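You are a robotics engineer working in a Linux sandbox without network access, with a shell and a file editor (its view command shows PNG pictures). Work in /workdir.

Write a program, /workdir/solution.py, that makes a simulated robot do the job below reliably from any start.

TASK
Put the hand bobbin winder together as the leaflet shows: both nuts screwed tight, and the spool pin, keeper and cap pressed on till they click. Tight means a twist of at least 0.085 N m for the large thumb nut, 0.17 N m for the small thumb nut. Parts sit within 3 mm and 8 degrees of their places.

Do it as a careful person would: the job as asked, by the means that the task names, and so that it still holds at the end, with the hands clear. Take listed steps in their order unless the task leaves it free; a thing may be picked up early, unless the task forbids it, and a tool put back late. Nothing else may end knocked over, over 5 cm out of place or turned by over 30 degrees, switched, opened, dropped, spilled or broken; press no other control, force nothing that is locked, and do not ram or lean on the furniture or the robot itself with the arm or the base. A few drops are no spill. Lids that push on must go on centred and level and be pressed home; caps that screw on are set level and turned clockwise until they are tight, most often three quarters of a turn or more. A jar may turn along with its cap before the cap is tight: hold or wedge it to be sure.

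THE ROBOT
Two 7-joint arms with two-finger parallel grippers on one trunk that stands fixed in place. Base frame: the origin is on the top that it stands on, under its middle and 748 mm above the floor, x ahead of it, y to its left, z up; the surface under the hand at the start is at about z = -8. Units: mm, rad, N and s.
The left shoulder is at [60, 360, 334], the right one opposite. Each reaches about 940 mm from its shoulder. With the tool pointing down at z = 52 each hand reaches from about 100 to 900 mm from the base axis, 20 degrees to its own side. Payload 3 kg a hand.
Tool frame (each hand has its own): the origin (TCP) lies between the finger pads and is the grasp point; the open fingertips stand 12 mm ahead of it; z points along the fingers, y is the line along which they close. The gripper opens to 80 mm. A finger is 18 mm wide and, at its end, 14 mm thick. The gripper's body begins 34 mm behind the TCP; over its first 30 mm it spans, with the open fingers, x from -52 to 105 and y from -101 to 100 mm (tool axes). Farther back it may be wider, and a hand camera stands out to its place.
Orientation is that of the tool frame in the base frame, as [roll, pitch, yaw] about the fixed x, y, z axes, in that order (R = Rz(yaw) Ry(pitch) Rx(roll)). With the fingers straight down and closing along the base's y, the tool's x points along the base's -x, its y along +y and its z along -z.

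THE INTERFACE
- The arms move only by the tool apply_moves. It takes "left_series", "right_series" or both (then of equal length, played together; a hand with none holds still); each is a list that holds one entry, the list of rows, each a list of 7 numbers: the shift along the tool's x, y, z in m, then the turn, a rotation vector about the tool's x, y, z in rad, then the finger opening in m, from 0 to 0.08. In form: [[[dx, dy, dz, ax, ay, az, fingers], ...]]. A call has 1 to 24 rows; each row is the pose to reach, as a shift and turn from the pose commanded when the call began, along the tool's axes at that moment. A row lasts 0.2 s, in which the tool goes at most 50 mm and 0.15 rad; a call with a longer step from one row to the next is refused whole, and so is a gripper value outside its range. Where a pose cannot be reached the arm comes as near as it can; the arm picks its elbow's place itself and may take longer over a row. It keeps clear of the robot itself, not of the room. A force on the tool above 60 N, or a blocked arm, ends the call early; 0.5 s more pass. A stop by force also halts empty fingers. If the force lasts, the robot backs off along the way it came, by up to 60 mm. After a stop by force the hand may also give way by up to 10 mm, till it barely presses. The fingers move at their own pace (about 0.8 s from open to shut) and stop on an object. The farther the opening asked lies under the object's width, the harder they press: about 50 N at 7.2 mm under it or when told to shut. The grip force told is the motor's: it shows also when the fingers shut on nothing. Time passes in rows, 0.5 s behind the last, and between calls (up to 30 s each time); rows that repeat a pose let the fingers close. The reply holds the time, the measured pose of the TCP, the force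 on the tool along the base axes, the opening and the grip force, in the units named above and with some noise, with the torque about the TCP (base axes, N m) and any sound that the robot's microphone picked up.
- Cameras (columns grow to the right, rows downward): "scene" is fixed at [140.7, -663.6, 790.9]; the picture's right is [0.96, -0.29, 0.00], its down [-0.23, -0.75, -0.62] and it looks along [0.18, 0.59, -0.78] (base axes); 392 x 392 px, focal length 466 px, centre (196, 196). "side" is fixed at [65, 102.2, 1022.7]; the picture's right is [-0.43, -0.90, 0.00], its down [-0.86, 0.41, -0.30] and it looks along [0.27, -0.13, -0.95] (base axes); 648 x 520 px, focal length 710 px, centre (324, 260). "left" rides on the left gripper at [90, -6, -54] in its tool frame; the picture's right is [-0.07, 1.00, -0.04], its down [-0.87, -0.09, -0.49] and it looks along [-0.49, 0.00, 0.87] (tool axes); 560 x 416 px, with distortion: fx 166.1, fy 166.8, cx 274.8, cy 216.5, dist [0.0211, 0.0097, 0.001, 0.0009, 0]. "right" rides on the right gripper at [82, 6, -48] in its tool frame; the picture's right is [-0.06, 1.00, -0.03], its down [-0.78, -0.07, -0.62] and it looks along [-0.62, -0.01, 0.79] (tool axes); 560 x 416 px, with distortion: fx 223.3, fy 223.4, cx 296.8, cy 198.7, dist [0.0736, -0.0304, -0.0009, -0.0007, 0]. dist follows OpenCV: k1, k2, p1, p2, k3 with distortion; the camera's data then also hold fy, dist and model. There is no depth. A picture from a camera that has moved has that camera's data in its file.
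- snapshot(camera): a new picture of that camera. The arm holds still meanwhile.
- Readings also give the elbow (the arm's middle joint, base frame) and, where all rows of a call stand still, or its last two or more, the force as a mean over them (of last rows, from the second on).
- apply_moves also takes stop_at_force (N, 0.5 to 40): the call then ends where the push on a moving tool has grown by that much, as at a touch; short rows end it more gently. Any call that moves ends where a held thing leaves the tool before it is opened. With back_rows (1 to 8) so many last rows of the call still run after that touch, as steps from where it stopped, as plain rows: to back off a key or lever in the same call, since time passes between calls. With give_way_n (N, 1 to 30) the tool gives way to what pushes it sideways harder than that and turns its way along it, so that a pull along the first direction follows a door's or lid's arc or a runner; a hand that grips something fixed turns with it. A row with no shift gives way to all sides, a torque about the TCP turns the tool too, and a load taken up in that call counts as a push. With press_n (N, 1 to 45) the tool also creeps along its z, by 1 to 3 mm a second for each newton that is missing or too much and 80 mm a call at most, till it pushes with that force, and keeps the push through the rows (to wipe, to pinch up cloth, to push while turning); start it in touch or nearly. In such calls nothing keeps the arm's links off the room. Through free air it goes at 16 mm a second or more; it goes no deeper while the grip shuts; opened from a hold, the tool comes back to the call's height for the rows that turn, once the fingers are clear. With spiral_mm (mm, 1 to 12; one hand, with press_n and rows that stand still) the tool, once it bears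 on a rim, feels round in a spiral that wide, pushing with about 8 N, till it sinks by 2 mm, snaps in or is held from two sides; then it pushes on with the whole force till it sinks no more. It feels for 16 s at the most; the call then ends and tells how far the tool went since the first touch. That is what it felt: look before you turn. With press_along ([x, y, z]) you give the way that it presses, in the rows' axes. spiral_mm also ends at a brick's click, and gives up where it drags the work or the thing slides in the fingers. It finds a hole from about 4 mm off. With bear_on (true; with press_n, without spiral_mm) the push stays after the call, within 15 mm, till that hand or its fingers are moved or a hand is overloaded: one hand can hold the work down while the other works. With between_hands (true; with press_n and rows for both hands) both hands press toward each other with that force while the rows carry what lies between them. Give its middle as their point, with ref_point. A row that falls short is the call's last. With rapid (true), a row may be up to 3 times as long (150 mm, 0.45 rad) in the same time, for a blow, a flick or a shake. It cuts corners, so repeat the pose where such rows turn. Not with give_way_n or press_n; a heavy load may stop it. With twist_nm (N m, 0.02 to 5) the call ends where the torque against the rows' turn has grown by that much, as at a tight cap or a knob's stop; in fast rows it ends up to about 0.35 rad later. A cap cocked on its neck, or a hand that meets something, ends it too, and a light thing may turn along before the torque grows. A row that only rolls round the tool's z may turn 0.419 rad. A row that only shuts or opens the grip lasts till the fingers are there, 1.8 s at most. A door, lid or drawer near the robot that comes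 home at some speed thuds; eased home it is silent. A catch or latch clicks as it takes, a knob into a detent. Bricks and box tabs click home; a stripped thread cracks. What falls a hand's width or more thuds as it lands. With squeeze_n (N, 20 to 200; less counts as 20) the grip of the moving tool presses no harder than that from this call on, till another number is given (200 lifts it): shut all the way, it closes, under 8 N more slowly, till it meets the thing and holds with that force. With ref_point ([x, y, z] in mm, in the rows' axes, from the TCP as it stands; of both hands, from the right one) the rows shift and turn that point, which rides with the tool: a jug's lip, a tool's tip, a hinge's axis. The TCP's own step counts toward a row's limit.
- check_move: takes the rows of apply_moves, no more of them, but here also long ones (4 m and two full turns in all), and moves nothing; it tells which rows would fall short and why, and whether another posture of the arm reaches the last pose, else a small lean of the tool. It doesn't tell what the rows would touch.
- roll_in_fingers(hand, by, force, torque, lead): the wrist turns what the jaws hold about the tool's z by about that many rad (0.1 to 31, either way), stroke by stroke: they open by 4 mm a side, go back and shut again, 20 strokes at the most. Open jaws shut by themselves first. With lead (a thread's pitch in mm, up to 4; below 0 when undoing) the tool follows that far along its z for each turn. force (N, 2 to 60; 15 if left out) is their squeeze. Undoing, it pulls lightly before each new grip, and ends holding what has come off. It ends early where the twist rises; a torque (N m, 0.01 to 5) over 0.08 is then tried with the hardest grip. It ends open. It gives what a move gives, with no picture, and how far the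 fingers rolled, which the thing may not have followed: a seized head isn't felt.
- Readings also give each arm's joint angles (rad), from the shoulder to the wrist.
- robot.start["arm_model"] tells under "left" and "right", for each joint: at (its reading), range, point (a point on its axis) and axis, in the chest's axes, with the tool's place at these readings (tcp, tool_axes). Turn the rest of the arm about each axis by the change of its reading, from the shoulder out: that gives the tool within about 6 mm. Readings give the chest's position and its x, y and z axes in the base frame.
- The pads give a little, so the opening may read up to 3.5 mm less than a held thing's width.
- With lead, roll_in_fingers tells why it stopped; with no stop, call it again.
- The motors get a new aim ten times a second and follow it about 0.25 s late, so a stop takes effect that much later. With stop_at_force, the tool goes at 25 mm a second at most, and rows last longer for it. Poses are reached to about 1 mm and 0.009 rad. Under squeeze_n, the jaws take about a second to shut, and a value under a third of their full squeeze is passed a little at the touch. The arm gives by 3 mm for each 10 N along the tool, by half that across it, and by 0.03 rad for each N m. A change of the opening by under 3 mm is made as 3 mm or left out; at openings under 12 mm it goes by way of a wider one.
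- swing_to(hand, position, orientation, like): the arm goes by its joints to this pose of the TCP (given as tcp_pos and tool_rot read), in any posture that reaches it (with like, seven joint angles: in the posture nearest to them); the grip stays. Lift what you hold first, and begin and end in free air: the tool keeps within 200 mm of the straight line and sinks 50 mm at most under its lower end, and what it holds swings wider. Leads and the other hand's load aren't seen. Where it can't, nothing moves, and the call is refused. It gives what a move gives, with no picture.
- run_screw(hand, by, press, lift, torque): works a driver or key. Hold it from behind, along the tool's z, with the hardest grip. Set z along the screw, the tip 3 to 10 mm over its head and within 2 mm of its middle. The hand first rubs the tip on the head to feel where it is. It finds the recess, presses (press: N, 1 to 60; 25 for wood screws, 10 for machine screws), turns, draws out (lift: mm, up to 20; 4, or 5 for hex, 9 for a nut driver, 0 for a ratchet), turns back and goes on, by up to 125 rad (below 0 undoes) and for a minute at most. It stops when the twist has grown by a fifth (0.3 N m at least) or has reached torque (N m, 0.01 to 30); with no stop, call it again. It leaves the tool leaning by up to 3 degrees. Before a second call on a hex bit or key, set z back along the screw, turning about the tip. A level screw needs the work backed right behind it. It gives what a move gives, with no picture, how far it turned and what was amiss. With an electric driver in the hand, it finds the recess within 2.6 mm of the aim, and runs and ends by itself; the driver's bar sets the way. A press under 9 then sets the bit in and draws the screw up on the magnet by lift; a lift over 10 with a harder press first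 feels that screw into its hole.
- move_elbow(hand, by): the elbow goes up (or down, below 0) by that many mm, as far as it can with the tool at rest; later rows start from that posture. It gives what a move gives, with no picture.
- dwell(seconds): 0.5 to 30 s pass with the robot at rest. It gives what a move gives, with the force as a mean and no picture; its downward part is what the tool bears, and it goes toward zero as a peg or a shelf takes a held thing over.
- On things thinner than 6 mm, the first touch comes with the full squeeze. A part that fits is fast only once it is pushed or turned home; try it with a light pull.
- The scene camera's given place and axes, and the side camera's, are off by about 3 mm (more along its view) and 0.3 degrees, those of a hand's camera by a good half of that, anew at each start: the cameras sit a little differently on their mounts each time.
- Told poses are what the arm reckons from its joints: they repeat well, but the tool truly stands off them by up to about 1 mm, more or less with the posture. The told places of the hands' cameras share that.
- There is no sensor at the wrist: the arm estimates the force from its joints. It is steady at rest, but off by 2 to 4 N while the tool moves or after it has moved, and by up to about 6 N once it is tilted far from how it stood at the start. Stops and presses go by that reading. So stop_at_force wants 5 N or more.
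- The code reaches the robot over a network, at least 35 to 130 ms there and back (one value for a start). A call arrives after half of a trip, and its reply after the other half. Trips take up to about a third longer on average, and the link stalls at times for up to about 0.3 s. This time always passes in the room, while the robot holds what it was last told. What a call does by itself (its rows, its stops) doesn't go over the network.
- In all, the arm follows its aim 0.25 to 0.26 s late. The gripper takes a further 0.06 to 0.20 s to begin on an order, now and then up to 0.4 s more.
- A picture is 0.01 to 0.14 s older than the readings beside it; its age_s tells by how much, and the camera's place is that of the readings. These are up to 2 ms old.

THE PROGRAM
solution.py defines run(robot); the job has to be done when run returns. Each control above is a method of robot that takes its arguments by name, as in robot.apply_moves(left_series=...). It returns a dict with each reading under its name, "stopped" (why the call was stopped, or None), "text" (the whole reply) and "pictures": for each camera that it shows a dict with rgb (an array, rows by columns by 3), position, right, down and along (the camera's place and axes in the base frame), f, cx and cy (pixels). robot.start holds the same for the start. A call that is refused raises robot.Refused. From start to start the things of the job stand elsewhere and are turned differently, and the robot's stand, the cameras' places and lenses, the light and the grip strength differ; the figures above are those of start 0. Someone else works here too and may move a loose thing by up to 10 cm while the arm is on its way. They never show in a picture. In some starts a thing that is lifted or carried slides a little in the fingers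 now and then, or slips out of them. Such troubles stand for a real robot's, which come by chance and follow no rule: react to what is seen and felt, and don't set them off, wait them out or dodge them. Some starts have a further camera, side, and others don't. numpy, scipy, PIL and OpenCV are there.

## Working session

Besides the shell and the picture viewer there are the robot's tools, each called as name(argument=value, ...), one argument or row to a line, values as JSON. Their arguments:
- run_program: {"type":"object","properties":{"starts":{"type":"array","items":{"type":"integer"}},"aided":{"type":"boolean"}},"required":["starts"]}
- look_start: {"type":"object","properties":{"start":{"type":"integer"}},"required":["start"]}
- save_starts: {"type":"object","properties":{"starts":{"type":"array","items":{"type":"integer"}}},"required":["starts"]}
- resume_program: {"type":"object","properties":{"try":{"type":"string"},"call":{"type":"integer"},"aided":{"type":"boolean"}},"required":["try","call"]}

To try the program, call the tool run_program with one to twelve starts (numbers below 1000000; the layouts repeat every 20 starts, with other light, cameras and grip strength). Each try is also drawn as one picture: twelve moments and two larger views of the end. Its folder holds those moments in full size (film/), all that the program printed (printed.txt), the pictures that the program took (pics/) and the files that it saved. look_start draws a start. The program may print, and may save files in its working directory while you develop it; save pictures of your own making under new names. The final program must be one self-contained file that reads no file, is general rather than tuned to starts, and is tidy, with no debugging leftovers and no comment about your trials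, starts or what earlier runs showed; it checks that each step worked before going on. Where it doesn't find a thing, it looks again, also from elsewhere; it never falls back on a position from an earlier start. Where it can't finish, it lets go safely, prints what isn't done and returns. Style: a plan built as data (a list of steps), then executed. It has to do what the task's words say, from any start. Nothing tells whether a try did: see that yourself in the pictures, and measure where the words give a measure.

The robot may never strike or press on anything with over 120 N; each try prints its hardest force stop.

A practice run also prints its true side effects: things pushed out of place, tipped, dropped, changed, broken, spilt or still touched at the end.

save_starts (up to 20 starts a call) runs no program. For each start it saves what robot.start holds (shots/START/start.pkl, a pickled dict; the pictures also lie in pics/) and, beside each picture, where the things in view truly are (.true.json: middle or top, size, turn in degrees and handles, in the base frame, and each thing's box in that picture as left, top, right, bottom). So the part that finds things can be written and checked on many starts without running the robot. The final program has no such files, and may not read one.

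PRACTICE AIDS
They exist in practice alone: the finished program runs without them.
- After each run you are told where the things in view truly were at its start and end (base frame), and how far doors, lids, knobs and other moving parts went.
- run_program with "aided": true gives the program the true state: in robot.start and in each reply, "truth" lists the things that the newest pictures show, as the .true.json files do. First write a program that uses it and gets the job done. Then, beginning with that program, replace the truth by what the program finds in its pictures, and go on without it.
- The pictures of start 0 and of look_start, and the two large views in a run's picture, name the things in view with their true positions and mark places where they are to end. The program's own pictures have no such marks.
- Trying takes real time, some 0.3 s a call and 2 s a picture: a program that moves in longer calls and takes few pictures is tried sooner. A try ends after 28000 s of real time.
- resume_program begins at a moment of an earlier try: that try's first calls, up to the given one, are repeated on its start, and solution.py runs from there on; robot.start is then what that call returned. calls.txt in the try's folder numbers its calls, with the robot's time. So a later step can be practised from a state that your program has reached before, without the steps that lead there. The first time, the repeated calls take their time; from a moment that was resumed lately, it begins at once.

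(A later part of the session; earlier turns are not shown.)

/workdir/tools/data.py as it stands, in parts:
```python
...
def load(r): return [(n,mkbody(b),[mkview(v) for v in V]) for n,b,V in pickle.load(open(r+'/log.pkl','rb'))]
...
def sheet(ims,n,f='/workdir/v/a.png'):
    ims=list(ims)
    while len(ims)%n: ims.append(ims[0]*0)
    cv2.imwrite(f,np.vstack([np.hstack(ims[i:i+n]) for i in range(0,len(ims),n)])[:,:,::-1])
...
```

```bash
cd /workdir && cat src/g_job.py src/h_run.py; cat tools/dev.py build.sh
```

```text
# --------------------------------------------------------------------------- doing the job

class Lost(Trouble):
    """The part is not in the hand or on its post, where it should be."""


class Job:
    TIME_LIMIT = 3000.0

    def __init__(self, robot, plan):
        self.hands = [Hand(robot, "left"), Hand(robot, "right")]
        self.plan, self.done = plan, []
        self.scene = None
        self.sighting = None

    def other(self, hand):
        return self.hands[hand is self.hands[0]]

    # ---- getting about

    def travel(self, hand, pos, attitude):
        """Goes to a pose by the lowest way that is clear."""
        pos, attitude = np.array(pos, float), np.array(attitude, float)
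        obstacles, boxes = self.scene.obstacles(), hand.boxes()
        start, goal = (hand.aim, hand.attitude), (pos, attitude)
        margin = min(14, *(clearance(obstacles, p, tool_axes(a), boxes) - 1 for p, a in (start, goal)))
        floor = self.scene.level + HOVER
        heights = [floor + extra for extra in (0, 30, 60, 100, 140, 190)]
        for height in ([-np.inf] if np.linalg.norm((pos - hand.aim)[:2]) < 90 else []) + heights:
            a, b = [(np.array([*p[:2], max(p[2], height)]), turned) for p, turned in (start, goal)]
            if all(clearance(obstacles, p, tool_axes(turned), boxes) > max(margin, 4)
                   for p, turned in hand.line(a, b, 10)):
                break
        for p, turned in (a, b, goal):
            if np.linalg.norm(p - hand.aim) + 100 * np.linalg.norm(turned - hand.attitude) > 0.5:
                reply = hand.move(p, turned, rest=1)
                self.check_load(hand)
                if reply["stopped"]:
                    raise Trouble(f"the {hand.side} arm was stopped on its way: {reply['stopped']}")
                if clearance(obstacles, hand.pos, hand.rot, boxes) > 30:
                    hand.straighten_elbow()
        if np.linalg.norm(hand.pos - pos) > 6:
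            raise Trouble(f"the {hand.side} arm fell short of its goal")

    @staticmethod
    def rest_pose(hand):
        return np.array([360.0, hand.arm.sign * 620, 290]), np.array([hand.arm.sign * 0.3, 0, 0])

    def park(self, hand):
        pos, attitude = self.rest_pose(hand)
        if np.linalg.norm(hand.pos - pos) > 30:
            self.travel(hand, pos, attitude)

    def inspect(self, hand, pos, attitude):
        """Two views of what lies under a pose: one from beside it and one from there."""
        obstacles, boxes, rot = self.scene.obstacles(), hand.boxes(), tool_axes(attitude)
        views = []
        for offsets in ([(60, 0), (35, 45), (35, -45), (0, 50), (0, -50), (-40, 0)], [(0, 0)]):
            places = (pos + turn([0, 0, attitude[0]]) @ (*offset, rise)
                      for rise in range(0, 200, 15) for offset in offsets)
            place = next((p for p in places
                          if clearance(obstacles, p, rot, boxes) > 9 and hand.arm.reaches(p, attitude)), None)
            if place is None:
                raise Trouble("there is no room to look from")
            self.travel(hand, place, attitude)
            views.append(hand.look())
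        return views

    # ---- finding things

    def overlook(self, hand, x, y):
        """A view straight down, from a height that is clear of everything on the board."""
        pos, attitude = (x, hand.arm.sign * y, 195), (0, -0.45, 0)
        if self.scene:
            self.travel(hand, pos, attitude)
        else:
            hand.move(pos, attitude, rest=1)
        return hand.look()

    def sweep(self, hand, shift=0.0):
        views = [self.overlook(hand, x, y + shift)
                 for x, y in ((470, 80), (340, 80), (340, 260), (470, 260), (470, 440), (340, 440))]
        hand.move(*self.rest_pose(hand))
        return views

    def search_base(self, hand):
        for x, y in ((390, 0), (450, 80), (340, -80)):
            base = find_base([self.overlook(hand, x, y + aside) for aside in (70, -50)])
            if base:
                return base
        raise Trouble("the winder's base was not found")

    def calibrate(self, hand, base):
        """Learns how the hand's camera sits and how it sees colour, from views all round the base."""
        views = []
        for twist, height, tilt in ((1.1, 115, 0), (-0.1, 170, 0), (-1.2, 115, 0), (-2.3, 130, 0),
                                    (-0.6, 135, 0.4), (-0.6, 135, -0.45)):
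            yaw = hand.arm.bearing(base.pos) + hand.arm.sign * twist
            hand.move(base.pos + turn([0, 0, yaw]) @ (30 * (tilt >= 0), 0, height), (yaw, tilt, 0), rest=2)
            views.append(hand.look())
        base, share = fit(base, views, (5, 5, 5), (0, 0, 0.05), 2, (8, 5, 3, 2, 1.5), mount=hand.mount_error)
        if share < 0.55:
            hand.mount_error[:] = 0
            return None
        plate = base.world(lattice(np.arange(-100, 101, 20), (-55, -10, 15, 55), [PLATE_TOP]))
        colours = [view.sample(view.project(plate)[None])[0][view.sees(plate)] for view in views]
        hand.gain *= PLATE_COLOUR / np.median(np.vstack(colours), 0)
        return base

    def look_around(self):
        for hand in self.hands:
            hand.move([min(hand.aim[0], 450), hand.aim[1], max(hand.aim[2], 310)])
            hand.move(*self.rest_pose(hand))
            hand.straighten_elbow()
        bases, views = [], []
        for hand in self.hands:
            base = self.calibrate(hand, self.search_base(hand)) or self.calibrate(hand, self.search_base(hand))
            if base is None:
                raise Trouble("the winder's base could not be measured")
            bases.append(base)
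            views += self.sweep(hand)
        self.scene = Scene(replace(base, pos=np.mean([b.pos for b in bases], 0),
                                   scale=np.mean([b.scale for b in bases])), views)
        self.scene.take_stock(views, self.wanted())

    def wanted(self):
        return [step.part for step in self.plan if step not in self.scene.mounted] + ["holder"] * 2

    def look_around_again(self, shift):
        views = []
        for hand in self.hands:
            self.park(self.other(hand))
            hand.grip(WIDE_OPEN)
            views += self.sweep(hand, shift)
        self.scene.take_stock(views, self.wanted())

    def approach(self, step):
        """Brings a hand over the step's part and measures it from there. Returns it and the grip."""
        scene, hands = self.scene, self.hands
        shifts = iter((-60, 50, 0))
        part = None
        for _ in range(8):
            part = part or next((body for body in scene.loose if body.name == step.part), None)
            if part is None:
                shift = next(shifts, None)
                if shift is None:
                    break
                self.look_around_again(shift)
                continue
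            stance = pick_stance(scene, hands, part, step)
            if stance is None:
                raise Trouble("no hand can get at it")
            hand, expected = stance.hand, part.middle
            self.park(self.other(hand))
            hand.opening = WIDE_OPEN
            self.travel(hand, [*stance.pos[:2], scene.level + HOVER], stance.attitude)
            low = max(part.top[2] + 28, scene.level + 60)
            views = [hand.look(), *self.inspect(hand, np.array([*stance.pos[:2], low]), stance.attitude)]
            part = scene.follow(part, views, 120)
            if part and np.linalg.norm(part.middle - expected) < 15:
                stance = pick_stance(scene, hands, part, step, only=hand)
                if stance:
                    return part, stance
        raise Trouble("it was not found")

    # ---- taking a part

    def check_load(self, hand):
        if hand.held is not None and hand.width < 1.5:
            hand.let_go(hand.width + 20)
            raise Lost("it slipped out of the fingers")

    def sight_load(self, hand, view):
        """The held part, in the tool frame, as one view shows it; None if it can't be made out."""
        body, share = fit(hand.held.moved(view.tcp, view.tool), [view], (2, 2, 2), (0.05, 0.05, 0.05),
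                          reaches=(7, 5, 3, 2, 1.5))
        return body.seen_from(view.tcp, view.tool) if share > 0.35 else None

    def close_on(self, hand, part, step, width):
        """Shuts the fingers on a part, which they centre, and notes how it sits in them."""
        hand.grip(0, squeeze_n=step.squeeze)
        if not max(width - 5.5, 1.5) < hand.width < width + 2.5:
            hand.grip(width + PLAY)
            hand.move(hand.aim - 40 * hand.rot[:, 2], step=10)
            raise Lost("the fingers did not close on it")
        held = part.seen_from(hand.pos, hand.rot)
        hand.held = replace(held, pos=held.pos * (1, 0, 1), rot=turn([0, np.pi + upright_tilt(held), 0]),
                            rows=stack(PROFILES[part.name]))

    def fetch(self, step):
        """Takes the step's part so that it can be held upright. Returns the hand that has it."""
        part, stance = self.approach(step)
        hand = stance.hand
        hand.grip(stance.opening)
        self.travel(hand, [*stance.pos[:2], hand.aim[2]], stance.attitude)
        if hand.move(stance.pos + 6 * UP, step=5, stop_at_force=12)["stopped"]:
            hand.move(hand.aim + 50 * UP, step=10)
            raise Lost("the hand met something on its way down")
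        hand.settle(stance.pos, tolerance=0.45)
        self.close_on(hand, part, step, stance.opening - PLAY)
        self.scene.loose.remove(part)
        self.sighting = self.sight_load(hand, hand.look())
        hand.move(hand.aim + 25 * UP, step=6)
        self.check_load(hand)
        return self.hand_over(hand, step) if part.lying else hand

    def hand_over(self, giver, step):
        """Passes a part that is held from the side to the other hand, which takes it by its top."""
        taker = self.other(giver)
        pair = handover_stances(self.scene, giver, taker, giver.held, giver.width + PLAY, step)
        if pair is None:
            raise Trouble("it can't be passed from hand to hand")
        give, take = pair
        rot = tool_axes(take.attitude)
        self.travel(giver, give.pos, give.attitude)
        taker.opening = WIDE_OPEN
        self.travel(taker, take.pos + rot @ (0, 0, -90), take.attitude)
        views = []
        for offset in ((0, 40, -55), (0, -40, -55), (0, 0, -40)):
            taker.move(take.pos + rot @ offset, rest=2)
            views.append(taker.look())
        part, share = fit(giver.load, views, (4, 4, 4), (0.1, 0.1, 0.1), reaches=(12, 8, 5, 3, 2, 1.5))
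        if share < 0.4:
            raise Trouble("it could not be made out in the other hand")
        taker.grip(take.opening)
        pos = part.at(step.grip) + 9 * part.axis - rot @ PAD
        taker.move(pos - 6 * rot[:, 2], step=6)
        taker.settle(pos, tolerance=0.45)
        self.close_on(taker, part, step, grip_width(step, self.scene.scale))
        giver.let_go(giver.width + 20)
        giver.move(giver.aim - 90 * giver.rot[:, 2], step=20)
        self.park(giver)
        self.sighting = self.sight_load(taker, taker.look())
        return taker

    # ---- putting it on

    def aim_at_post(self, hand, step):
        """Carries the part over its post and measures where the post is. Returns its foot."""
        scene = self.scene
        for _ in range(3):
            stance = seat_stance(scene, hand, step, upright_tilt(hand.held))
            if stance is None:
                raise Trouble("there is no room for the hand at its seat")
            over = scene.base.world([*POSTS[step.post][0], step.entry + 22])
            views = self.inspect(hand, over - tool_axes(stance.attitude) @ hand.held.pos, stance.attitude)
            base, share = fit(scene.base, views, (2, 2, 1), (0, 0, 0.02), 0.2, others=scene.assembly())
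            if share > 0.4:
                scene.base = base
                break
            scene.base = self.search_base(hand)
        else:
            raise Trouble("the winder's base could not be measured")
        self.sight_load(hand, views[-1])
        foot = base.world([*POSTS[step.post][0], 0])
        shaft = next((s for s in scene.mounted if s.post == step.post and s.part in SHAFTS), None)
        if shaft:
            body, share = fit(scene.seat(shaft), views, (1, 1, 1), (0.03, 0.03, 0), others=scene.assembly(shaft))
            if share > 0.4:
                foot[:2] = body.top[:2]
        return foot

    def lower(self, hand, step):
        """Lets the part down on its post as far as it goes with a light push."""
        scale = self.scene.scale
        foot = self.aim_at_post(hand, step)

        def short():
            self.check_load(hand)
            return hand.load.pos[2] - foot[2] - step.rest * scale

        hand.settle(foot + UP * (step.entry * scale + 3), hand.held.pos)
        hand.move(hand.aim - UP * (short() + 5), step=1.5, stop_at_force=8)
        if short() > 2.5:
            hand.press(8, spiral_mm=4)
        if short() > 3:
            raise Trouble("it does not go down on its post")
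        return foot

    def press_home(self, hand, step):
        """Presses harder and harder, till it clicks."""
        place = hand.pos.copy()
        for force in (10, 16, 22, 28, 34, 40, 45):
            if hand.clicked:
                return
            hand.press(force, (place - hand.pos) * (1, 1, 0))
        if not hand.clicked:
            raise Trouble("it did not click")

    def screw_tight(self, hand, step, foot):
        """Runs the nut down its thread, two turns at a time, till the twist is reached."""
        scale = self.scene.scale
        hand.let_go(grip_width(step, scale) + PLAY)
        for call in range(8):
            height = max(step.rest * scale - 2 * call * step.lead, step.seat * scale + step.lead)
            pos = foot + UP * (height + 18)
            hand.move(pos + 6 * UP, (hand.attitude[0], 0, 0))
            hand.settle(pos, tolerance=0.45)
            if hand.roll(4 * np.pi, 1.35 * step.twist, step.lead):
                return
        raise Trouble("it did not get tight")

    def withdraw(self, hand, step):
        if hand.held is not None:
            hand.let_go(grip_width(step, self.scene.scale) + PLAY)
        top = max(step.entry, step.seat + HEIGHT[step.part]) * self.scene.scale
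        hand.move([*hand.aim[:2], max(self.scene.level + top + 30, hand.aim[2])], step=10)

    def confirm(self, hand, step):
        """Looks whether the part sits at its place."""
        scene = self.scene
        hand.grip(WIDE_OPEN)
        views = self.inspect(hand, np.array([*hand.aim[:2], max(hand.aim[2], scene.level + 120)]), hand.attitude)
        base, share = fit(scene.base, views, (2, 2, 1), (0, 0, 0.02), 0.2, (7, 4, 2.5, 1.5), scene.assembly())
        if share > 0.4:
            scene.base = base
        seat = scene.seat(step)
        body, share = fit(seat, views, (0.5, 0.5, 3), reaches=(5, 3, 1.5), others=scene.assembly(step))
        if share < 0.35 or np.linalg.norm(body.pos - seat.pos) > 3:
            raise Trouble("it is not seen at its place")

    def carry_out(self, step):
        for attempt in range(5):
            try:
                hand = self.fetch(step)
                hand.clicked = False
                foot = self.lower(hand, step)
                break
            except Lost as trouble:
                print(f"{step.part}: {trouble}")
        else:
            raise Trouble("it could not be brought to its post")
        self.scene.mounted.append(step)
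        if step.clicks:
            self.press_home(hand, step)
        if step.twist:
            self.screw_tight(hand, step, foot)
        self.withdraw(hand, step)
        self.confirm(hand, step)
        self.done.append(step)


# --------------------------------------------------------------------------- the plan

@dataclass(eq=False)
class Step:
    """One part to put on. Heights are nominal; those of its foot are over the board."""
    part: str
    post: str
    entry: float             # its foot's height when it meets the post
    rest: float              # ... when a light push has brought it down
    seat: float              # ... when it is home
    grip: float              # the fingertips' height over its foot
    side_grips: tuple = ()   # where along it to take it when it lies on its side
    squeeze: float = 200.0
    twist: float = 0.0       # N m at which a nut counts as tight
    lead: float = 0.0        # the pitch of a nut's thread
    clicks: bool = False


SHAFTS = ("drive spindle", "spool pin")
PLAN = [
    Step("crank wheel", "axle", 77, 34.6, 34.6, grip=16),
    Step("large thumb nut", "axle", 77, 72.5, 65.3, grip=3, twist=0.085, lead=1.25),
    Step("drive spindle", "bush", 35.6, 21.8, 21.8, grip=31, side_grips=(20, 37)),
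    Step("long-arm bobbin", "bush", 87.5, 67.5, 67.5, grip=1.5),
    Step("bobbin keeper", "bush", 87.5, 78.8, 77.8, grip=3, clicks=True),
    Step("tension disc", "stud", 72.7, 34.8, 34.8, grip=-1.5),
    Step("tension disc", "stud", 72.7, 40.2, 39.7, grip=-1),
    Step("tension spring", "stud", 72.7, 44.6, 44.6, grip=3, squeeze=20),
    Step("small thumb nut", "stud", 72.7, 66.6, 60.5, grip=4, twist=0.17, lead=1.0),
    Step("spool pin", "socket", 34.8, 23, 21.8, grip=76, side_grips=(42, 18, 56), clicks=True),
    Step("large spool", "socket", 120.3, 44.7, 44.7, grip=42, side_grips=(14,)),
    Step("spool cap", "socket", 120.3, 108, 107, grip=4.5, clicks=True),
]


def run(robot):
    job = Job(robot, PLAN)
    job.look_around()
    for step in PLAN:
        job.carry_out(step)
    for hand in job.hands:
        job.park(hand)


# ======================= development harness =======================
import pickle, time as _t, traceback
np.set_printoptions(precision=2, suppress=True, linewidth=200)
LOG=[]; _F=open('dev.txt','w'); _S=dict(t=0,n=0,truth=[])
def dl(*a):
    print('%4.0f #%d'%(_S['t'],_S['n']),*a,file=_F,flush=True)
def _extra(r):
    return ' | '.join(re.sub(r' in row.*force on the tool changed.*',' by force',l)[:230] for l in r['text'].split('\n') if not re.match(r'(left_|right_|chest|time|left joints|right joints)',l))
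class Spy:
    def __init__(s,robot): s._r=robot; s.start=robot.start; s.Refused=robot.Refused
    def __getattr__(s,name):
        f=getattr(s._r,name)
        def g(**k):
            r=f(**k); _S['n']+=1; _S['t']=r.get('time',_S['t'])
            if r.get('truth'): _S['truth']=r['truth']
            if name!='snapshot':
                side=k.get('hand') or ('left' if 'left_series' in k else 'right'); e=_extra(r)
                o={a:b for a,b in k.items() if a in('press_n','spiral_mm','squeeze_n','twist_nm')}
                if e or o or name!='apply_moves': dl('   ',name,side,o or '',r[side+'_tcp_pos'],'F',r[side+'_ft_force'],'M',r[side+'_moment'][2],'w',r[side+'_grip_width'],e)
            return r
        return g
def wrapm(cls,name,after=None,before=None):
    f=getattr(cls,name)
    def g(*a,**k):
        if before: before(*a,**k)
        r=f(*a,**k)
        if after: after(r,*a,**k)
        return r
    setattr(cls,name,g)
def _tr(name,p):
    T=[t for t in _S['truth'] if t['name']==name]
    if not T: return ''
    t=min(T,key=lambda t:np.linalg.norm(t['centre']-p)); return 'TRUE-est %s tilt %s'%((t['centre']-p).round(1),t['tilt'])
_fit=fit
def fit(body,views,*a,**k):
    import sys
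    r=_fit(body,views,*a,**k); who=sys._getframe(1).f_code.co_name
    if who not in('measure','<listcomp>','find_base'):
        LOG.append((who+' '+body.name,r[0],views))
        d=r[0].pos-body.pos; w=Rotation.from_matrix(r[0].rot@body.rot.T).as_rotvec()*100
        if body.name!='base': d=r[0].middle-body.middle
        if who=='sight_load': d=d@views[0].tool; w=w@views[0].tool
        dl('  fit',len(LOG)-1,who,body.name,'d',d,'w',w,'q %.2f'%r[1],'s %.4f'%r[0].scale if body.name=='base' else _tr(body.name,r[0].middle))
    return r
def _follow(r,sc,body,views,*a,**k):
    LOG.append(('follow '+body.name,r or body,views)); dl('  follow',len(LOG)-1,body.name,body.middle,'GONE' if r is None else '%s ax %s q %.2f %s'%(r.middle-body.middle,r.axis,sc.measure(r,views,[])[1],_tr(body.name,r.middle)))
wrapm(Scene,'follow',_follow)
wrapm(Scene,'take_stock',lambda r,sc,views,names:(LOG.append(('stock',sc.base,views)),dl('stock',len(LOG)-1,len(sc.loose),'of',len(names),[(b.name[-8:],*b.middle.round().astype(int).tolist(),*'L'*bool(b.lying)) for b in sc.loose])))
wrapm(Job,'carry_out',before=lambda j,st:dl('STEP',st.part))
wrapm(Job,'approach',lambda r,*a:dl('  stance',r[1].hand.side,r[1].pos,r[1].attitude,'cost %.1f'%r[1].cost))
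wrapm(Job,'close_on',lambda r,j,h,*a:dl('  held',h.held.pos,'tilt %.3f'%upright_tilt(h.held)))
wrapm(Job,'lower',lambda r,j,h,st:dl('  lowered',(h.load.pos-r)/j.scene.scale,'rest',st.rest,h.attitude))
wrapm(Job,'press_home',lambda r,j,h,st,*a:h.held and dl('  pressed',j.scene.base.local(h.load.pos),'seat',st.seat))
wrapm(Job,'confirm',lambda r,j,h,st:_S.setdefault('ok',[]).append(st.part))
_run=run
def run(robot):
    t0=_t.time()
    try: _run(Spy(robot))
    except Exception as e:
        dl(traceback.format_exc()); print('EXC',repr(e)[:200])
    finally:
        print('confirmed',len(_S.get('ok',[])),'real %.0f cpu %.0f'%(_t.time()-t0,_t.process_time()))
        pickle.dump([(n,b.__dict__,[{**v.__dict__,'image':None} for v in V]) for n,b,V in LOG],open('log.pkl','wb'))
#!/bin/sh
# ./build.sh        -> final solution.py ; ./build.sh dev [extra.py] -> with the development harness
cd /workdir; cat src/[a-z]_*.py > solution.py
[ "$1" = dev ] && cat tools/dev.py $2 >> solution.py
python3 -m py_compile solution.py && rm -rf __pycache__; wc -l solution.py
```

```bash
cd /workdir && cat tools/data.py; cut -c1-250 runs/011_start21/dev.txt | tail -50
```

```text
import sys,glob,pickle,os,time
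sys.path[:0]=['/tmp','/workdir/tools']
os.system('cat /workdir/src/[a-y]_*.py > /tmp/lib_%d.py && mv /tmp/lib_%d.py /tmp/lib.py'%(os.getpid(),os.getpid()))
sys.dont_write_bytecode=True
from lib import *
import lib,tr
np.set_printoptions(precision=2,suppress=True,linewidth=170)
def mkview(d):
    pic=dict(rgb=d['rgb'],f=d['focal'][0],fy=d['focal'][1],cx=d['centre'][0],cy=d['centre'][1],dist=d['dist'],position=d['told'][0],right=d['told'][1][:,0],down=d['told'][1][:,1],along=d['told'][1][:,2])
    v=View(pic,d['tcp'],d['tool'],d['opening'],np.zeros(6)); v.pos,v.axes=d['pos'],d['axes']; return v
def mkbody(b): return Body(b['name'],b['pos'],b['rot'],b['scale'],b['rows'])
def load(r): return [(n,mkbody(b),[mkview(v) for v in V]) for n,b,V in pickle.load(open(r+'/log.pkl','rb'))]
SURVEYS=sorted(glob.glob('/workdir/runs/009_*')+glob.glob('/workdir/runs/010_*'))
def survey(r):
    L=load(r); return L[0][2]+L[2][2],L[1][2]+L[3][2],L[1][1],pickle.load(open(r+'/truth.pkl','rb'))
def sheet(ims,n,f='/workdir/v/a.png'):
    ims=list(ims)
    while len(ims)%n: ims.append(ims[0]*0)
    cv2.imwrite(f,np.vstack([np.hstack(ims[i:i+n]) for i in range(0,len(ims),n)])[:,:,::-1])
def crop(v,p,half,size=80):
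    q=v.project(np.array(p,float)); k=size/(2*half*v.focal[0]/np.linalg.norm(p-v.pos))
    M=np.array([[k,0,size/2-k*q[0]],[0,k,size/2-k*q[1]]]); return cv2.warpAffine(v.rgb,M,(size,size),flags=cv2.INTER_CUBIC)[::-1,::-1].copy()
def overlay(v,P,pad=15,size=300):
    q=v.project(P); lo=q.min(0)-pad; hi=q.max(0)+pad; k=size/(hi-lo).max(); m=(lo+hi)/2
    M=np.array([[k,0,size/2-k*m[0]],[0,k,size/2-k*m[1]]])
    im=cv2.warpAffine(v.rgb,M,(size,size),flags=cv2.INTER_CUBIC); im=(255*(im/255.)**0.75).astype(np.uint8)
    for p in q*k+M[:,2]: im[min(size-1,int(round(p[1]))),min(size-1,int(round(p[0])))]=(0,255,0)
    return im[::-1,::-1].copy()
def show(b,v,size=300,others=()):
    P=outline(b,v,others)[0]
    return overlay(v,b.world(P),size=size) if len(P)>1 else np.zeros((size,size,3),np.uint8)
def white(C,base):
    P=base.world([(x,y,21) for x in range(-100,101,20) for y in (-55,-10,15,55)])
    return np.median(np.vstack([v.sample(v.project(P)[None])[0][v.sees(P)] for v in C]),0)
def balanced(r):
    V,C,base,T=survey(r)
    for k in (0,6):
        w=white(C[k:k+6],base)
        for v in V[k:k+6]+C[k:k+6]: v.image=(v.image/w*[170,165,140]).astype(np.float32)
    return V,C,base,T
 134 #83     apply_moves right  [363.1, -217.5, 38.5] F [-0.2, 1.4, 0.6] M 0.09 w 33.2 head pan, tilt: [0.122, 1.073]
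 136 #84     apply_moves right  [363.3, -217.7, 32.3] F [-1.0, 1.1, 0.4] M -0.09 w 33.2 head pan, tilt: [0.122, 1.073]
 138 #85     apply_moves right  [362.6, -218.4, 31.9] F [-0.4, 1.0, 0.1] M -0.02 w 33.2 head pan, tilt: [0.122, 1.073]
 139 #86     apply_moves right {'squeeze_n': 200.0} [362.5, -218.4, 31.8] F [-0.2, 1.1, 0.5] M -0.02 w 23.2 head pan, tilt: [0.122, 1.073]
 139 #86   held [ 0.09 -0.   26.99] tilt 0.003
 139 #87   fit 6 sight_load crank wheel d [ 2.81  0.99 -2.47] w [-1.02  0.6   0.05] q 0.51 TRUE-est [2.5 2.7 0.9] tilt 0
 141 #88     apply_moves right  [363.0, -218.7, 56.9] F [-0.6, 0.5, -2.4] M -0.2 w 23.2 head pan, tilt: [0.122, 1.073]
 143 #89     apply_moves right  [362.4, -218.7, 141.0] F [0.4, 1.5, -2.6] M 0.01 w 23.2 head pan, tilt: [0.122, 1.073]
 144 #90     swing_to right  [362.1, -219.3, 140.1] F [0.3, 0.5, -1.9] M 0.18 w 23.2 head pan, tilt: [0.122, 1.073]
 147 #91     apply_moves right  [275.9, 66.9, 140.0] F [0.1, -0.9, -1.5] M -0.06 w 23.2 head pan, tilt: [0.122, 1.073]
 148 #92     swing_to right  [278.0, 67.1, 140.3] F [0.3, -1.0, -2.4] M -0.08 w 23.2 head pan, tilt: [0.122, 1.073]
 149 #93     apply_moves right  [278.0, 67.2, 123.9] F [1.0, 0.5, -0.6] M 0.13 w 23.2 head pan, tilt: [0.122, 1.073]
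 150 #95     apply_moves right  [291.1, 8.2, 123.8] F [-0.6, 1.6, -2.0] M 0.11 w 23.2 head pan, tilt: [0.122, 1.073]
 150 #96   fit 7 aim_at_post base d [ 0.23  0.08 -0.35] w [ 0.    0.   -0.19] q 0.38 s 0.9243
 151 #97     apply_moves right  [291.0, 8.0, 141.1] F [-0.5, 0.4, -4.4] M -0.06 w 23.2 head pan, tilt: [0.122, 1.073]
 156 #98     apply_moves right  [389.5, -70.9, 195.3] F [-2.3, 1.7, -1.4] M -0.09 w 23.2 head pan, tilt: [0.122, 1.073]
 158 #100     apply_moves right  [389.2, 49.6, 195.2] F [-2.4, 0.8, -2.9] M 0.03 w 23.2 head pan, tilt: [0.122, 1.073]
 163 #102     apply_moves right  [278.3, 66.8, 141.0] F [0.7, 1.8, -1.1] M -0.02 w 23.2 head pan, tilt: [0.122, 1.073]
 164 #103     apply_moves right  [277.7, 66.9, 124.0] F [0.6, -1.1, -0.7] M 0.05 w 23.2 head pan, tilt: [0.122, 1.073]
 165 #105     apply_moves right  [290.5, 8.3, 124.1] F [-0.9, 1.6, -2.3] M -0.16 w 23.2 head pan, tilt: [0.122, 1.073]
 165 #106   fit 8 aim_at_post base d [-0.35  0.37 -0.03] w [ 0.    0.   -0.18] q 0.37 s 0.9249
 166 #107     apply_moves right  [291.6, 7.9, 140.2] F [0.2, 0.1, -2.5] M -0.08 w 23.2 head pan, tilt: [0.122, 1.073]
 170 #108     apply_moves right  [389.3, -70.2, 194.3] F [-2.5, 1.4, -1.1] M 0.06 w 23.2 head pan, tilt: [0.122, 1.073]
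 172 #110     apply_moves right  [389.1, 49.5, 195.3] F [0.7, 1.0, -2.3] M -0.05 w 23.2 head pan, tilt: [0.122, 1.073]
 178 #112     apply_moves right  [277.9, 66.9, 140.8] F [0.2, 1.2, -0.5] M 0.02 w 23.2 head pan, tilt: [0.122, 1.073]
 179 #113     apply_moves right  [277.9, 66.8, 123.7] F [0.3, 0.5, -1.3] M 0.04 w 23.2 head pan, tilt: [0.122, 1.073]
 180 #115     apply_moves right  [291.0, 8.1, 124.0] F [0.8, 3.4, -2.8] M 0.04 w 23.2 head pan, tilt: [0.122, 1.073]
 180 #116   fit 9 aim_at_post base d [-0.26  0.1  -0.07] w [ 0.    0.   -0.24] q 0.36 s 0.9265
 181 #117     apply_moves right  [291.1, 7.9, 140.8] F [0.6, 1.1, -3.5] M -0.06 w 23.2 head pan, tilt: [0.122, 1.073]
 185 #118     apply_moves right  [389.1, -70.5, 194.4] F [-1.5, 3.2, -0.6] M 0.04 w 23.2 head pan, tilt: [0.122, 1.073]
 187 #120     apply_moves right  [389.6, 50.1, 195.3] F [-1.8, 1.0, -1.9] M 0.06 w 23.2 head pan, tilt: [0.122, 1.073]
 187 #121 Traceback (most recent call last):
  File "solution.py", line 1357, in run
    try: _run(Spy(robot))
         ~~~~^^^^^^^^^^^^
  File "solution.py", line 1295, in run
    job.carry_out(step)
    ~~~~~~~~~~~~~^^^^^^
  File "solution.py", line 1325, in g
    r=f(*a,**k)
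  File "solution.py", line 1240, in carry_out
    foot = self.lower(hand, step)
  File "solution.py", line 1325, in g
    r=f(*a,**k)
  File "solution.py", line 1179, in lower
    foot = self.aim_at_post(hand, step)
  File "solution.py", line 1166, in aim_at_post
    raise Trouble("the winder's base could not be measured")
<run_path>.Trouble: the winder's base could not be measured
```

```bash
cd /workdir && cut -c1-220 runs/011_start25/dev.txt | grep -v "^  *File\|^    " | head -190
```

```text
   7 #3     swing_to left  [359.9, 620.1, 290.0] F [1.9, 1.4, 1.5] M 0.07 w 80.0 
  12 #6     swing_to right  [360.1, -619.9, 289.7] F [0.2, 0.6, 0.4] M 0.05 w 80.0 
  37 #22   fit 0 calibrate base d [-0.1  -0.62 -1.16] w [0.   0.   0.08] q 0.84 s 0.9841
  79 #51   fit 1 calibrate base d [0.37 1.36 2.22] w [0.   0.   0.05] q 0.84 s 0.9819
  95 #64 stock 2 14 of 14 [('nk wheel', 514, -248, 19), ('m bobbin', 451, 322, 11), ('pool cap', 446, -429, 13), ('n keeper', 548, -411, 12), ('humb nut', 384, -269, 12), ('ge spool', 529, -132, 35), ('ion disc', 369, 25
  95 #64 STEP crank wheel
 124 #70   follow 3 crank wheel [ 513.97 -247.96   19.34] [ 0.23 -0.11  0.31] ax [0. 0. 1.] q 0.78 TRUE-est [-0.2  0.1  3.3] tilt 0
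 124 #70   stance right [ 514.21 -248.07   32.64] [1.03 0.   0.  ] cost 1.3
 135 #76     apply_moves right {'squeeze_n': 200.0} [514.5, -248.2, 32.5] F [-0.5, 0.8, 0.5] M 0.08 w 24.8 
 135 #76   held [ 0.16  0.   27.59] tilt 0.004
 135 #77   fit 4 sight_load crank wheel d [ 7.38 -0.03 -4.92] w [-0.19 -0.98 -0.04] q 0.42 TRUE-est [ 3.3  6.6 -1.5] tilt 0
 142 #81     swing_to right  [389.9, -59.4, 139.7] F [0.9, 1.2, -0.6] M 0.06 w 24.8 
 144 #85   fit 5 aim_at_post base d [-0.14  0.04  0.16] w [0.   0.   0.04] q 0.44 s 0.9827
 144 #85   fit 6 sight_load crank wheel d [-0.34 -0.02  0.13] w [-0.21  0.09  0.01] q 0.77 TRUE-est [-0.  -0.7  3.3] tilt 0
 156 #89     apply_moves right  [381.3, -119.1, 67.1] F [0.6, -0.2, -1.7] M 0.18 w 24.8 stopped by force
 156 #89   lowered [-0.09 -0.17 35.27] rest 34.6 [1.43 0.01 0.  ]
 164 #96   fit 7 confirm base d [ 0.16  0.22 -0.29] w [ 0.    0.   -0.05] q 0.89 s 0.9853
 164 #96   fit 8 confirm crank wheel d [-0.1   0.06  0.44] w [0. 0. 0.] q 0.80 TRUE-est [-0.4 -0.4  4.2] tilt 0
 164 #96 STEP large thumb nut
 171 #103   follow 9 large thumb nut [ 349.37 -422.8    11.85] [ 0.36  0.65 -0.51] ax [0. 0. 1.] q 0.69 TRUE-est [-0.7 -0.9  0.7] tilt 0
 171 #103   stance right [ 350.11 -421.91   20.62] [ 0.57 -0.15  0.  ] cost 2.9
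 182 #109     apply_moves right {'squeeze_n': 200.0} [350.3, -421.7, 20.8] F [-0.5, 0.2, 1.2] M 0.07 w 27.3 
 182 #109   held [-1.7   0.   16.27] tilt -0.148
 182 #110   fit 10 sight_load large thumb nut d [ 0.83  0.25 -0.85] w [-0.65  0.74 -0.08] q 0.80 TRUE-est [ 0.   0.3 -0.3] tilt 0
 191 #117   fit 11 aim_at_post base d [-0.05  0.14  0.06] w [ 0.    0.   -0.02] q 0.75 s 0.9852
 191 #117   fit 12 sight_load large thumb nut d [-4.76  0.37  1.81] w [-0.58  0.09 -0.14] q 0.88 TRUE-est [-0.4 -4.6  3.1] tilt 0
 205 #125     apply_moves right  [380.8, -118.0, 93.0] F [-0.3, -1.1, 1.6] M 0.08 w 27.3 stopped by force
 205 #125   lowered [-0.63 -0.2  73.3 ] rest 72.5 [ 1.43 -0.15 -0.01]
 262 #129     roll_in_fingers right  [380.7, -119.2, 91.2] F [-1.2, 1.6, -0.4] M -0.05 w 42.8 fingers rolled: 12.566 | strokes: 6
 316 #132     roll_in_fingers right  [380.8, -119.7, 88.8] F [-0.9, 0.3, 1.6] M 0.07 w 42.6 fingers rolled: 12.566 | strokes: 6
 380 #140     roll_in_fingers right  [380.6, -119.7, 86.3] F [-1.1, 1.4, 0.8] M -0.01 w 42.6 fingers rolled: 12.566 | strokes: 6
 400 #144     roll_in_fingers right  [380.5, -119.4, 87.4] F [0.7, 0.1, 0.8] M -0.02 w 43.0 fingers rolled: 1.798 | strokes: 3 | stopped: the twist at the wrist rose to the torque asked for
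 406 #150   fit 13 confirm base d [-0.49 -0.6   0.53] w [ 0.    0.   -0.51] q 0.83 s 0.9826
 406 #150   fit 14 confirm large thumb nut d [-0.38 -0.16  0.86] w [0. 0. 0.] q 0.77 TRUE-est [-0.3  0.2 -1. ] tilt 0
 406 #150 STEP drive spindle
 412 #153     swing_to right  [359.8, -620.1, 289.9] F [0.2, 0.2, 1.8] M 0.23 w 80.0 
 419 #156     swing_to left  [514.8, 28.4, 139.8] F [2.4, 1.8, 0.5] M 0.14 w 80.0 
 423 #162   follow 15 drive spindle [514.35  28.46  36.61] [-0.09  0.08 -0.16] ax [0. 0. 1.] q 0.84 TRUE-est [-0.3 -0.5  0.5] tilt 0
 423 #162   stance left [514.26  28.54  46.49] [-0.42  0.    0.  ] cost 1.8
 435 #168     apply_moves left {'squeeze_n': 200.0} [514.4, 28.7, 47.0] F [1.5, -0.5, -0.5] M 0.13 w 16.9 
 435 #168   held [ 0.15 -0.   42.98] tilt 0.002
 435 #169   fit 16 sight_load drive spindle d [ 0.98  0.19 -1.83] w [ 1.86 -4.01  0.32] q 0.71 TRUE-est [ 0.5 -0.3 -1.3] tilt 1
 444 #178   fit 17 aim_at_post base d [ 0.03 -0.15 -0.88] w [0.   0.   0.03] q 0.85 s 0.9859
 444 #178   fit 18 sight_load drive spindle d [-0.77  0.11 -0.24] w [ 1.68  3.2  -0.01] q 0.66 TRUE-est [-0.4  0.4  0.9] tilt 1
 453 #182     apply_moves left  [346.0, -61.7, 68.5] F [-0.8, 2.1, 0.0] M 0.0 w 16.8 stopped by force
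 453 #182   lowered [ 0.41 -0.03 21.63] rest 21.8 [-0.96  0.    0.  ]
 461 #189   fit 19 confirm base d [-0.02  0.2  -0.04] w [ 0.    0.   -0.03] q 0.88 s 0.9854
 461 #189   fit 20 confirm drive spindle d [ 0.15 -0.09  0.39] w [0. 0. 0.] q 0.84 TRUE-est [ 0.2 -0.5  0.5] tilt 0
 461 #189 STEP long-arm bobbin
 469 #196   follow 21 long-arm bobbin [450.59 322.4   11.26] [ 0.11  0.18 -0.19] ax [0. 0. 1.] q 0.79 TRUE-est [ 0.3 -0.6 -1.1] tilt 0
 469 #196   stance left [450.7  322.58  19.04] [-0.88  0.    0.  ] cost 1.4
 481 #203     apply_moves left {'squeeze_n': 200.0} [450.7, 322.9, 18.6] F [-0.2, 1.8, -0.3] M 0.03 w 23.4 
 481 #203   held [-0.24 -0.   13.03] tilt -0.000
 481 #204   fit 22 sight_load long-arm bobbin d [-0.21  0.02  0.33] w [ 0.4  -0.84 -0.17] q 0.75 TRUE-est [ 0.  -0.6 -0.7] tilt 0
 491 #211   fit 23 aim_at_post base d [-0.04 -0.   -0.05] w [ 0.    0.   -0.05] q 0.86 s 0.9848
 491 #211   fit 24 sight_load long-arm bobbin d [-0.5   0.1   1.29] w [ 0.42 -0.86 -0.01] q 0.81 TRUE-est [-0.3 -0.4 -0.1] tilt 0
 491 #211   fit 25 aim_at_post drive spindle d [ 0.2  -0.26  0.43] w [-0.71 -0.15  0.  ] q 0.82 TRUE-est [ 0.2 -0.4  0.5] tilt 0
 502 #216     apply_moves left  [345.6, -61.4, 85.2] F [0.3, 0.8, 0.8] M 0.15 w 23.2 stopped by force
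 502 #216   lowered [-0.01 -0.22 69.17] rest 67.5 [-0.96 -0.   -0.  ]
 510 #223   fit 26 confirm base d [ 0.13 -0.16 -0.21] w [0.   0.   0.08] q 0.86 s 0.9866
 510 #223   fit 27 confirm long-arm bobbin d [0.34 0.07 0.98] w [0. 0. 0.] q 0.88 TRUE-est [ 0.  -0.5 -1. ] tilt 0
 510 #223 STEP bobbin keeper
 518 #226     swing_to left  [359.8, 619.8, 290.0] F [1.1, 2.1, -1.6] M 0.0 w 80.0 
 524 #233   follow 28 bobbin keeper [ 548.28 -410.81   11.91] [ 0.4  -0.04 -0.2 ] ax [0. 0. 1.] q 0.94 TRUE-est [ 0.3 -0.1  0.3] tilt 0
 524 #233   stance right [ 548.68 -410.85   19.63] [0.68 0.   0.  ] cost 1.3
 535 #238     apply_moves right {'squeeze_n': 200.0} [548.7, -410.7, 19.0] F [0.2, 1.1, 0.8] M -0.01 w 13.3 
 535 #238   held [ 0.09 -0.   14.32] tilt -0.002
 535 #239   fit 29 sight_load bobbin keeper d [-1.15 -0.15 -0.28] w [-0.53 -3.73 -0.  ] q 0.89 TRUE-est [-1.6 -0.8  0. ] tilt 0
 544 #243     swing_to right  [320.7, -6.7, 139.5] F [0.3, 1.3, 0.6] M 0.08 w 13.3 
 546 #247   fit 30 aim_at_post base d [-0.36  0.59  0.36] w [ 0.    0.   -0.17] q 0.85 s 0.9851
 546 #247   fit 31 sight_load bobbin keeper d [-1.13  0.79  0.2 ] w [-2.29 -3.32 -0.  ] q 0.87 TRUE-est [ 0.8 -1.1  1.2] tilt 0
 546 #247   fit 32 aim_at_post drive spindle d [ 0.16 -0.46 -0.09] w [-0.02 -0.08  0.  ] q 0.76 TRUE-est [ 0.5 -0.6  0.9] tilt 0
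 551 #249     apply_moves right  [346.3, -61.1, 97.2] F [-0.4, 1.9, 1.4] M 0.17 w 14.7 stopped by force
 551 #249   lowered [ 0.86  0.16 79.92] rest 78.8 [ 1.99 -0.    0.  ]
 552 #250     apply_moves right {'press_n': 10} [346.3, -61.2, 97.0] F [-1.4, 0.6, 11.6] M 0.08 w 14.7 
 554 #251     apply_moves right {'press_n': 16} [346.1, -61.2, 96.0] F [-2.1, -0.6, 14.9] M 0.1 w 14.7 heard: snap
 554 #251   pressed [-11.69 -24.18  78.54] seat 77.8
 562 #256     swing_to right  [321.7, -6.8, 125.1] F [1.1, 2.1, -0.2] M 0.05 w 79.6 
 564 #260   fit 33 confirm base d [ 0.13 -0.1  -0.01] w [0.   0.   0.17] q 0.87 s 0.9849
 564 #260   fit 34 confirm bobbin keeper d [ 0.24 -0.27  0.93] w [0. 0. 0.] q 0.93 TRUE-est [0.3 0.3 0.1] tilt 0
 564 #260 STEP tension disc
 573 #263     swing_to right  [360.3, -620.0, 290.1] F [0.5, 0.2, 0.7] M 0.12 w 79.6 
 580 #269   follow 35 tension disc [369.44 255.96  19.3 ] [-0.06 -0.85 -0.49] ax [0. 0. 1.] q 0.79 TRUE-est [-0.4  0.9  0.2] tilt 0
 580 #269   stance left [369.44 255.55  28.14] [-1.71  0.15  0.  ] cost 2.9
 590 #275     apply_moves left {'squeeze_n': 200.0} [369.2, 255.6, 28.2] F [2.2, 1.1, -0.6] M 0.03 w 31.8 
 590 #275   held [ 1.28  0.   11.74] tilt 0.148
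 590 #276   fit 36 sight_load tension disc d [ 1.49  0.38 -1.1 ] w [-0.9  -0.97  0.13] q 0.78 TRUE-est [-0.7 -0.7 -0.7] tilt 0
 599 #283   fit 37 aim_at_post base d [0.12 0.05 0.48] w [ 0.    0.   -0.07] q 0.76 s 0.9811
 599 #283   fit 38 sight_load tension disc d [ 1.44  0.17 -1.25] w [-0.68 -0.58  0.1 ] q 0.74 TRUE-est [-0.3 -0.8 -1.1] tilt 0
 612 #288     apply_moves left  [329.6, 4.3, 50.6] F [1.1, 1.5, 0.0] M -0.02 w 31.8 stopped by force
 612 #288   lowered [-0.32 -0.41 34.6 ] rest 34.8 [-1.51  0.15 -0.01]
 619 #295   fit 39 confirm base d [-0.12 -0.04 -0.21] w [0. 0. 0.] q 0.81 s 0.9820
 619 #295   fit 40 confirm tension disc d [-0.07  0.41  0.19] w [0. 0. 0.] q 0.82 TRUE-est [-0.6  0.4  0.7] tilt 0
 619 #295 STEP tension disc
 626 #302   follow 41 tension disc [377.18 187.55  19.35] [ 0.27 -0.14 -0.52] ax [0. 0. 1.] q 0.85 TRUE-est [-0.5 -0.4  0.2] tilt 0
 626 #302   stance left [377.45 187.41  27.43] [-1.28  0.    0.  ] cost 1.8
 635 #307     apply_moves left {'squeeze_n': 200.0} [377.7, 187.6, 27.9] F [1.5, 2.5, 0.1] M 0.11 w 31.9 
 635 #307   held [-0.11 -0.   11.48] tilt -0.000
 635 #308   fit 42 sight_load tension disc d [ 0.74  0.23 -0.66] w [ 0.52 -0.85 -0.  ] q 0.80 TRUE-est [ 0.2 -0.3 -0.5] tilt 0
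 643 #315   fit 43 aim_at_post base d [ 0.09 -0.01  0.07] w [0.   0.   0.03] q 0.85 s 0.9820
 643 #315   fit 44 sight_load tension disc d [ 0.62  0.23 -0.77] w [ 0.52 -0.85 -0.01] q 0.75 TRUE-est [-0.4 -0.7 -1.1] tilt 0
 651 #318     apply_moves left  [330.0, 3.7, 56.4] F [0.9, 1.7, 0.9] M 0.16 w 31.8 stopped by force
 651 #318   lowered [ 0.25 -0.57 40.97] rest 40.2 [-1.31 -0.01  0.  ]
 659 #323     swing_to left  [345.8, -54.5, 124.5] F [1.6, 0.7, -1.7] M 0.11 w 79.8 
 660 #326   fit 45 confirm base d [-0.23  0.37  0.3 ] w [0.   0.   0.03] q 0.87 s 0.9809
 660 #326   fit 46 confirm tension disc d [-0.04 -0.42 -0.25] w [0. 0. 0.] q 0.60 TRUE-est [-0.5  0.9  1. ] tilt 0
 660 #326 STEP tension spring
 667 #329     swing_to left  [359.7, 324.2, 139.5] F [0.9, -0.2, 0.2] M 0.07 w 79.8 
 670 #335   follow 47 tension spring [358.98 324.03  12.67] GONE
 677 #341   follow 48 tension spring [358.98 324.03  12.67] [ 67.39 -58.26  -0.73] ax [0. 0. 1.] q 0.70 TRUE-est [-0.4  1.2  1.1] tilt 0
 684 #347   follow 49 tension spring [426.37 265.77  11.94] [ 0.45 -0.44 -1.33] ax [0. 0. 1.] q 0.70 TRUE-est [-0.8  1.7  2.4] tilt 0
 684 #347   stance left [426.82 265.33  17.98] [-1.04  0.    0.  ] cost 1.7
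 696 #353     apply_moves left {'squeeze_n': 20} [426.7, 265.4, 18.0] F [2.0, 1.2, -0.2] M 0.2 w 14.1 
 696 #353   held [-0.12  0.   15.05] tilt -0.000
 696 #354   fit 50 sight_load tension spring d [-3.94  0.36  2.09] w [-1.    5.15  0.01] q 0.92 TRUE-est [-3.   4.9  4.5] tilt 0
 703 #358     swing_to left  [382.0, -17.7, 140.0] F [0.4, 1.1, -2.2] M 0.15 w 14.1 
 705 #362   fit 51 aim_at_post base d [ 0.32 -0.26 -0.33] w [ 0.    0.   -0.05] q 0.86 s 0.9817
 705 #362   fit 52 sight_load tension spring d [-2.43  1.14  0.96] w [-2.05  5.45  0.04] q 0.86 TRUE-est [-2.4  3.3  3. ] tilt 0
 713 #364     apply_moves left  [330.5, 3.8, 62.3] F [-0.4, 1.6, -0.1] M 0.1 w 14.1 stopped by force
 713 #364   lowered [ 0.64 -0.64 43.38] rest 44.6 [-1.31  0.    0.  ]
 720 #371   fit 53 confirm base d [-0.51  0.34  0.49] w [0. 0. 0.] q 0.87 s 0.9799
 720 #371   fit 54 confirm tension spring d [ 0.18  0.63 -0.78] w [0. 0. 0.] q 0.71 TRUE-est [-0.6  0.9  1.3] tilt 0
 720 #371 STEP small thumb nut
 728 #374     swing_to left  [360.3, 619.7, 289.9] F [1.1, 1.3, 0.4] M 0.07 w 80.0 
 735 #381   follow 55 small thumb nut [ 384.12 -269.43   12.29] [ 0.34  0.04 -0.29] ax [0. 0. 1.] q 0.83 TRUE-est [-0.5  0.4 -0. ] tilt 0
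 735 #381   stance right [ 384.45 -269.39   21.05] [1.06 0.   0.  ] cost 1.3
 744 #386     apply_moves right {'squeeze_n': 200.0} [384.4, -269.8, 21.4] F [-0.3, 1.8, 1.3] M 0.1 w 23.7 
 744 #386   held [-0.38  0.   16.28] tilt -0.000
 744 #387   fit 56 sight_load small thumb nut d [-1.92  0.08  0.68] w [ 1.6  -2.12 -0.01] q 0.95 TRUE-est [-1.4 -1.3  0.7] tilt 0
 749 #390     swing_to right  [385.4, -270.0, 139.9] F [-0.3, 1.2, -0.1] M -0.03 w 23.7 
 753 #392     swing_to right  [320.6, 63.0, 139.8] F [-0.7, 1.6, -0.2] M 0.04 w 23.7 
 756 #396   fit 57 aim_at_post base d [ 0.05 -0.65  0.48] w [ 0.  0. -0.] q 0.86 s 0.9790
 756 #396   fit 58 sight_load small thumb nut d [-2.01  0.4   0.5 ] w [-0.68  2.45 -0.01] q 0.91 TRUE-est [ 0.4 -2.3  0.6] tilt 0
 769 #403     apply_moves right  [329.2, 3.5, 87.7] F [0.0, 0.6, 1.6] M 0.14 w 23.7 stopped by force
 769 #403   lowered [-0.51  0.01 66.98] rest 66.6 [ 1.73 -0.    0.01]
 822 #410     roll_in_fingers right  [328.5, 3.0, 85.6] F [-0.3, 1.1, 0.6] M -0.03 w 37.9 fingers rolled: 12.566 | strokes: 5
 877 #414     roll_in_fingers right  [328.3, 3.6, 84.0] F [0.2, 1.3, 1.1] M 0.1 w 37.9 fingers rolled: 12.566 | strokes: 5
 931 #417     roll_in_fingers right  [327.8, 2.6, 82.3] F [0.7, 1.0, 0.3] M 0.06 w 37.9 fingers rolled: 12.566 | strokes: 5
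 970 #422     roll_in_fingers right  [328.5, 2.8, 82.4] F [-0.1, 1.8, -0.2] M -0.03 w 37.9 fingers rolled: 2.478 | strokes: 4 | stopped: the twist at the wrist rose to the torque asked for
 976 #426     swing_to right  [328.2, 3.0, 139.5] F [-0.8, 1.4, 1.2] M 0.04 w 80.0 
 980 #431   fit 59 confirm base d [-0.74 -0.19 -0.57] w [0.   0.   0.92] q 0.87 s 0.9822
 980 #431   fit 60 confirm small thumb nut d [ 0.06 -0.35  0.67] w [0. 0. 0.] q 0.87 TRUE-est [-0.1 -0.1  0. ] tilt 0
 980 #431 STEP spool pin
 988 #434     swing_to right  [360.3, -619.6, 290.2] F [-0.5, 1.4, -0.3] M 0.01 w 80.0 
 996 #441   follow 61 spool pin [513.9  231.33  18.6 ] GONE
1002 #447   follow 62 spool pin [513.9  231.33  18.6 ] GONE
1007 #449     swing_to left  [506.8, 260.6, 139.0] F [1.4, 1.0, -2.0] M 0.0 w 80.0 
1011 #455   follow 63 spool pin [513.9  231.33  18.6 ] GONE
1017 #461   follow 64 spool pin [513.9  231.33  18.6 ] GONE
1024 #467   follow 65 spool pin [513.9  231.33  18.6 ] GONE
1030 #473   follow 66 spool pin [513.9  231.33  18.6 ] GONE
1037 #479   follow 67 spool pin [513.9  231.33  18.6 ] GONE
1043 #485   follow 68 spool pin [513.9  231.33  18.6 ] GONE
1043 #485 Traceback (most recent call last):
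<run_path>.Trouble: it was not found
```

```bash
cd /workdir && cat > /tmp/t1.py <<'E'
from data import *
L=load('/workdir/runs/011_start25')
n,b,V=L[61]
print(n,b.pos,b.axis)
ims=[v.rgb[::-1,::-1] for v in V]+[L[63][2][0].rgb[::-1,::-1]]
sheet(ims,2)
for v in V: print(v.tcp,v.pos)
E
cd tools && python3 /tmp/t1.py 2>&1 || PYTHONPATH=/workdir/tools python3 /tmp/t1.py
```

```text
Traceback (most recent call last):
  File "/tmp/t1.py", line 1, in <module>
    from data import *
ModuleNotFoundError: No module named 'data'Traceback (most recent call last):
  File "/tmp/t1.py", line 1, in <module>
    from data import *
  File "/workdir/tools/data.py", line 5, in <module>
    from lib import *
  File "/tmp/lib.py", line 6, in <module>
    import cv2
ModuleNotFoundError: No module named 'cv2'
```

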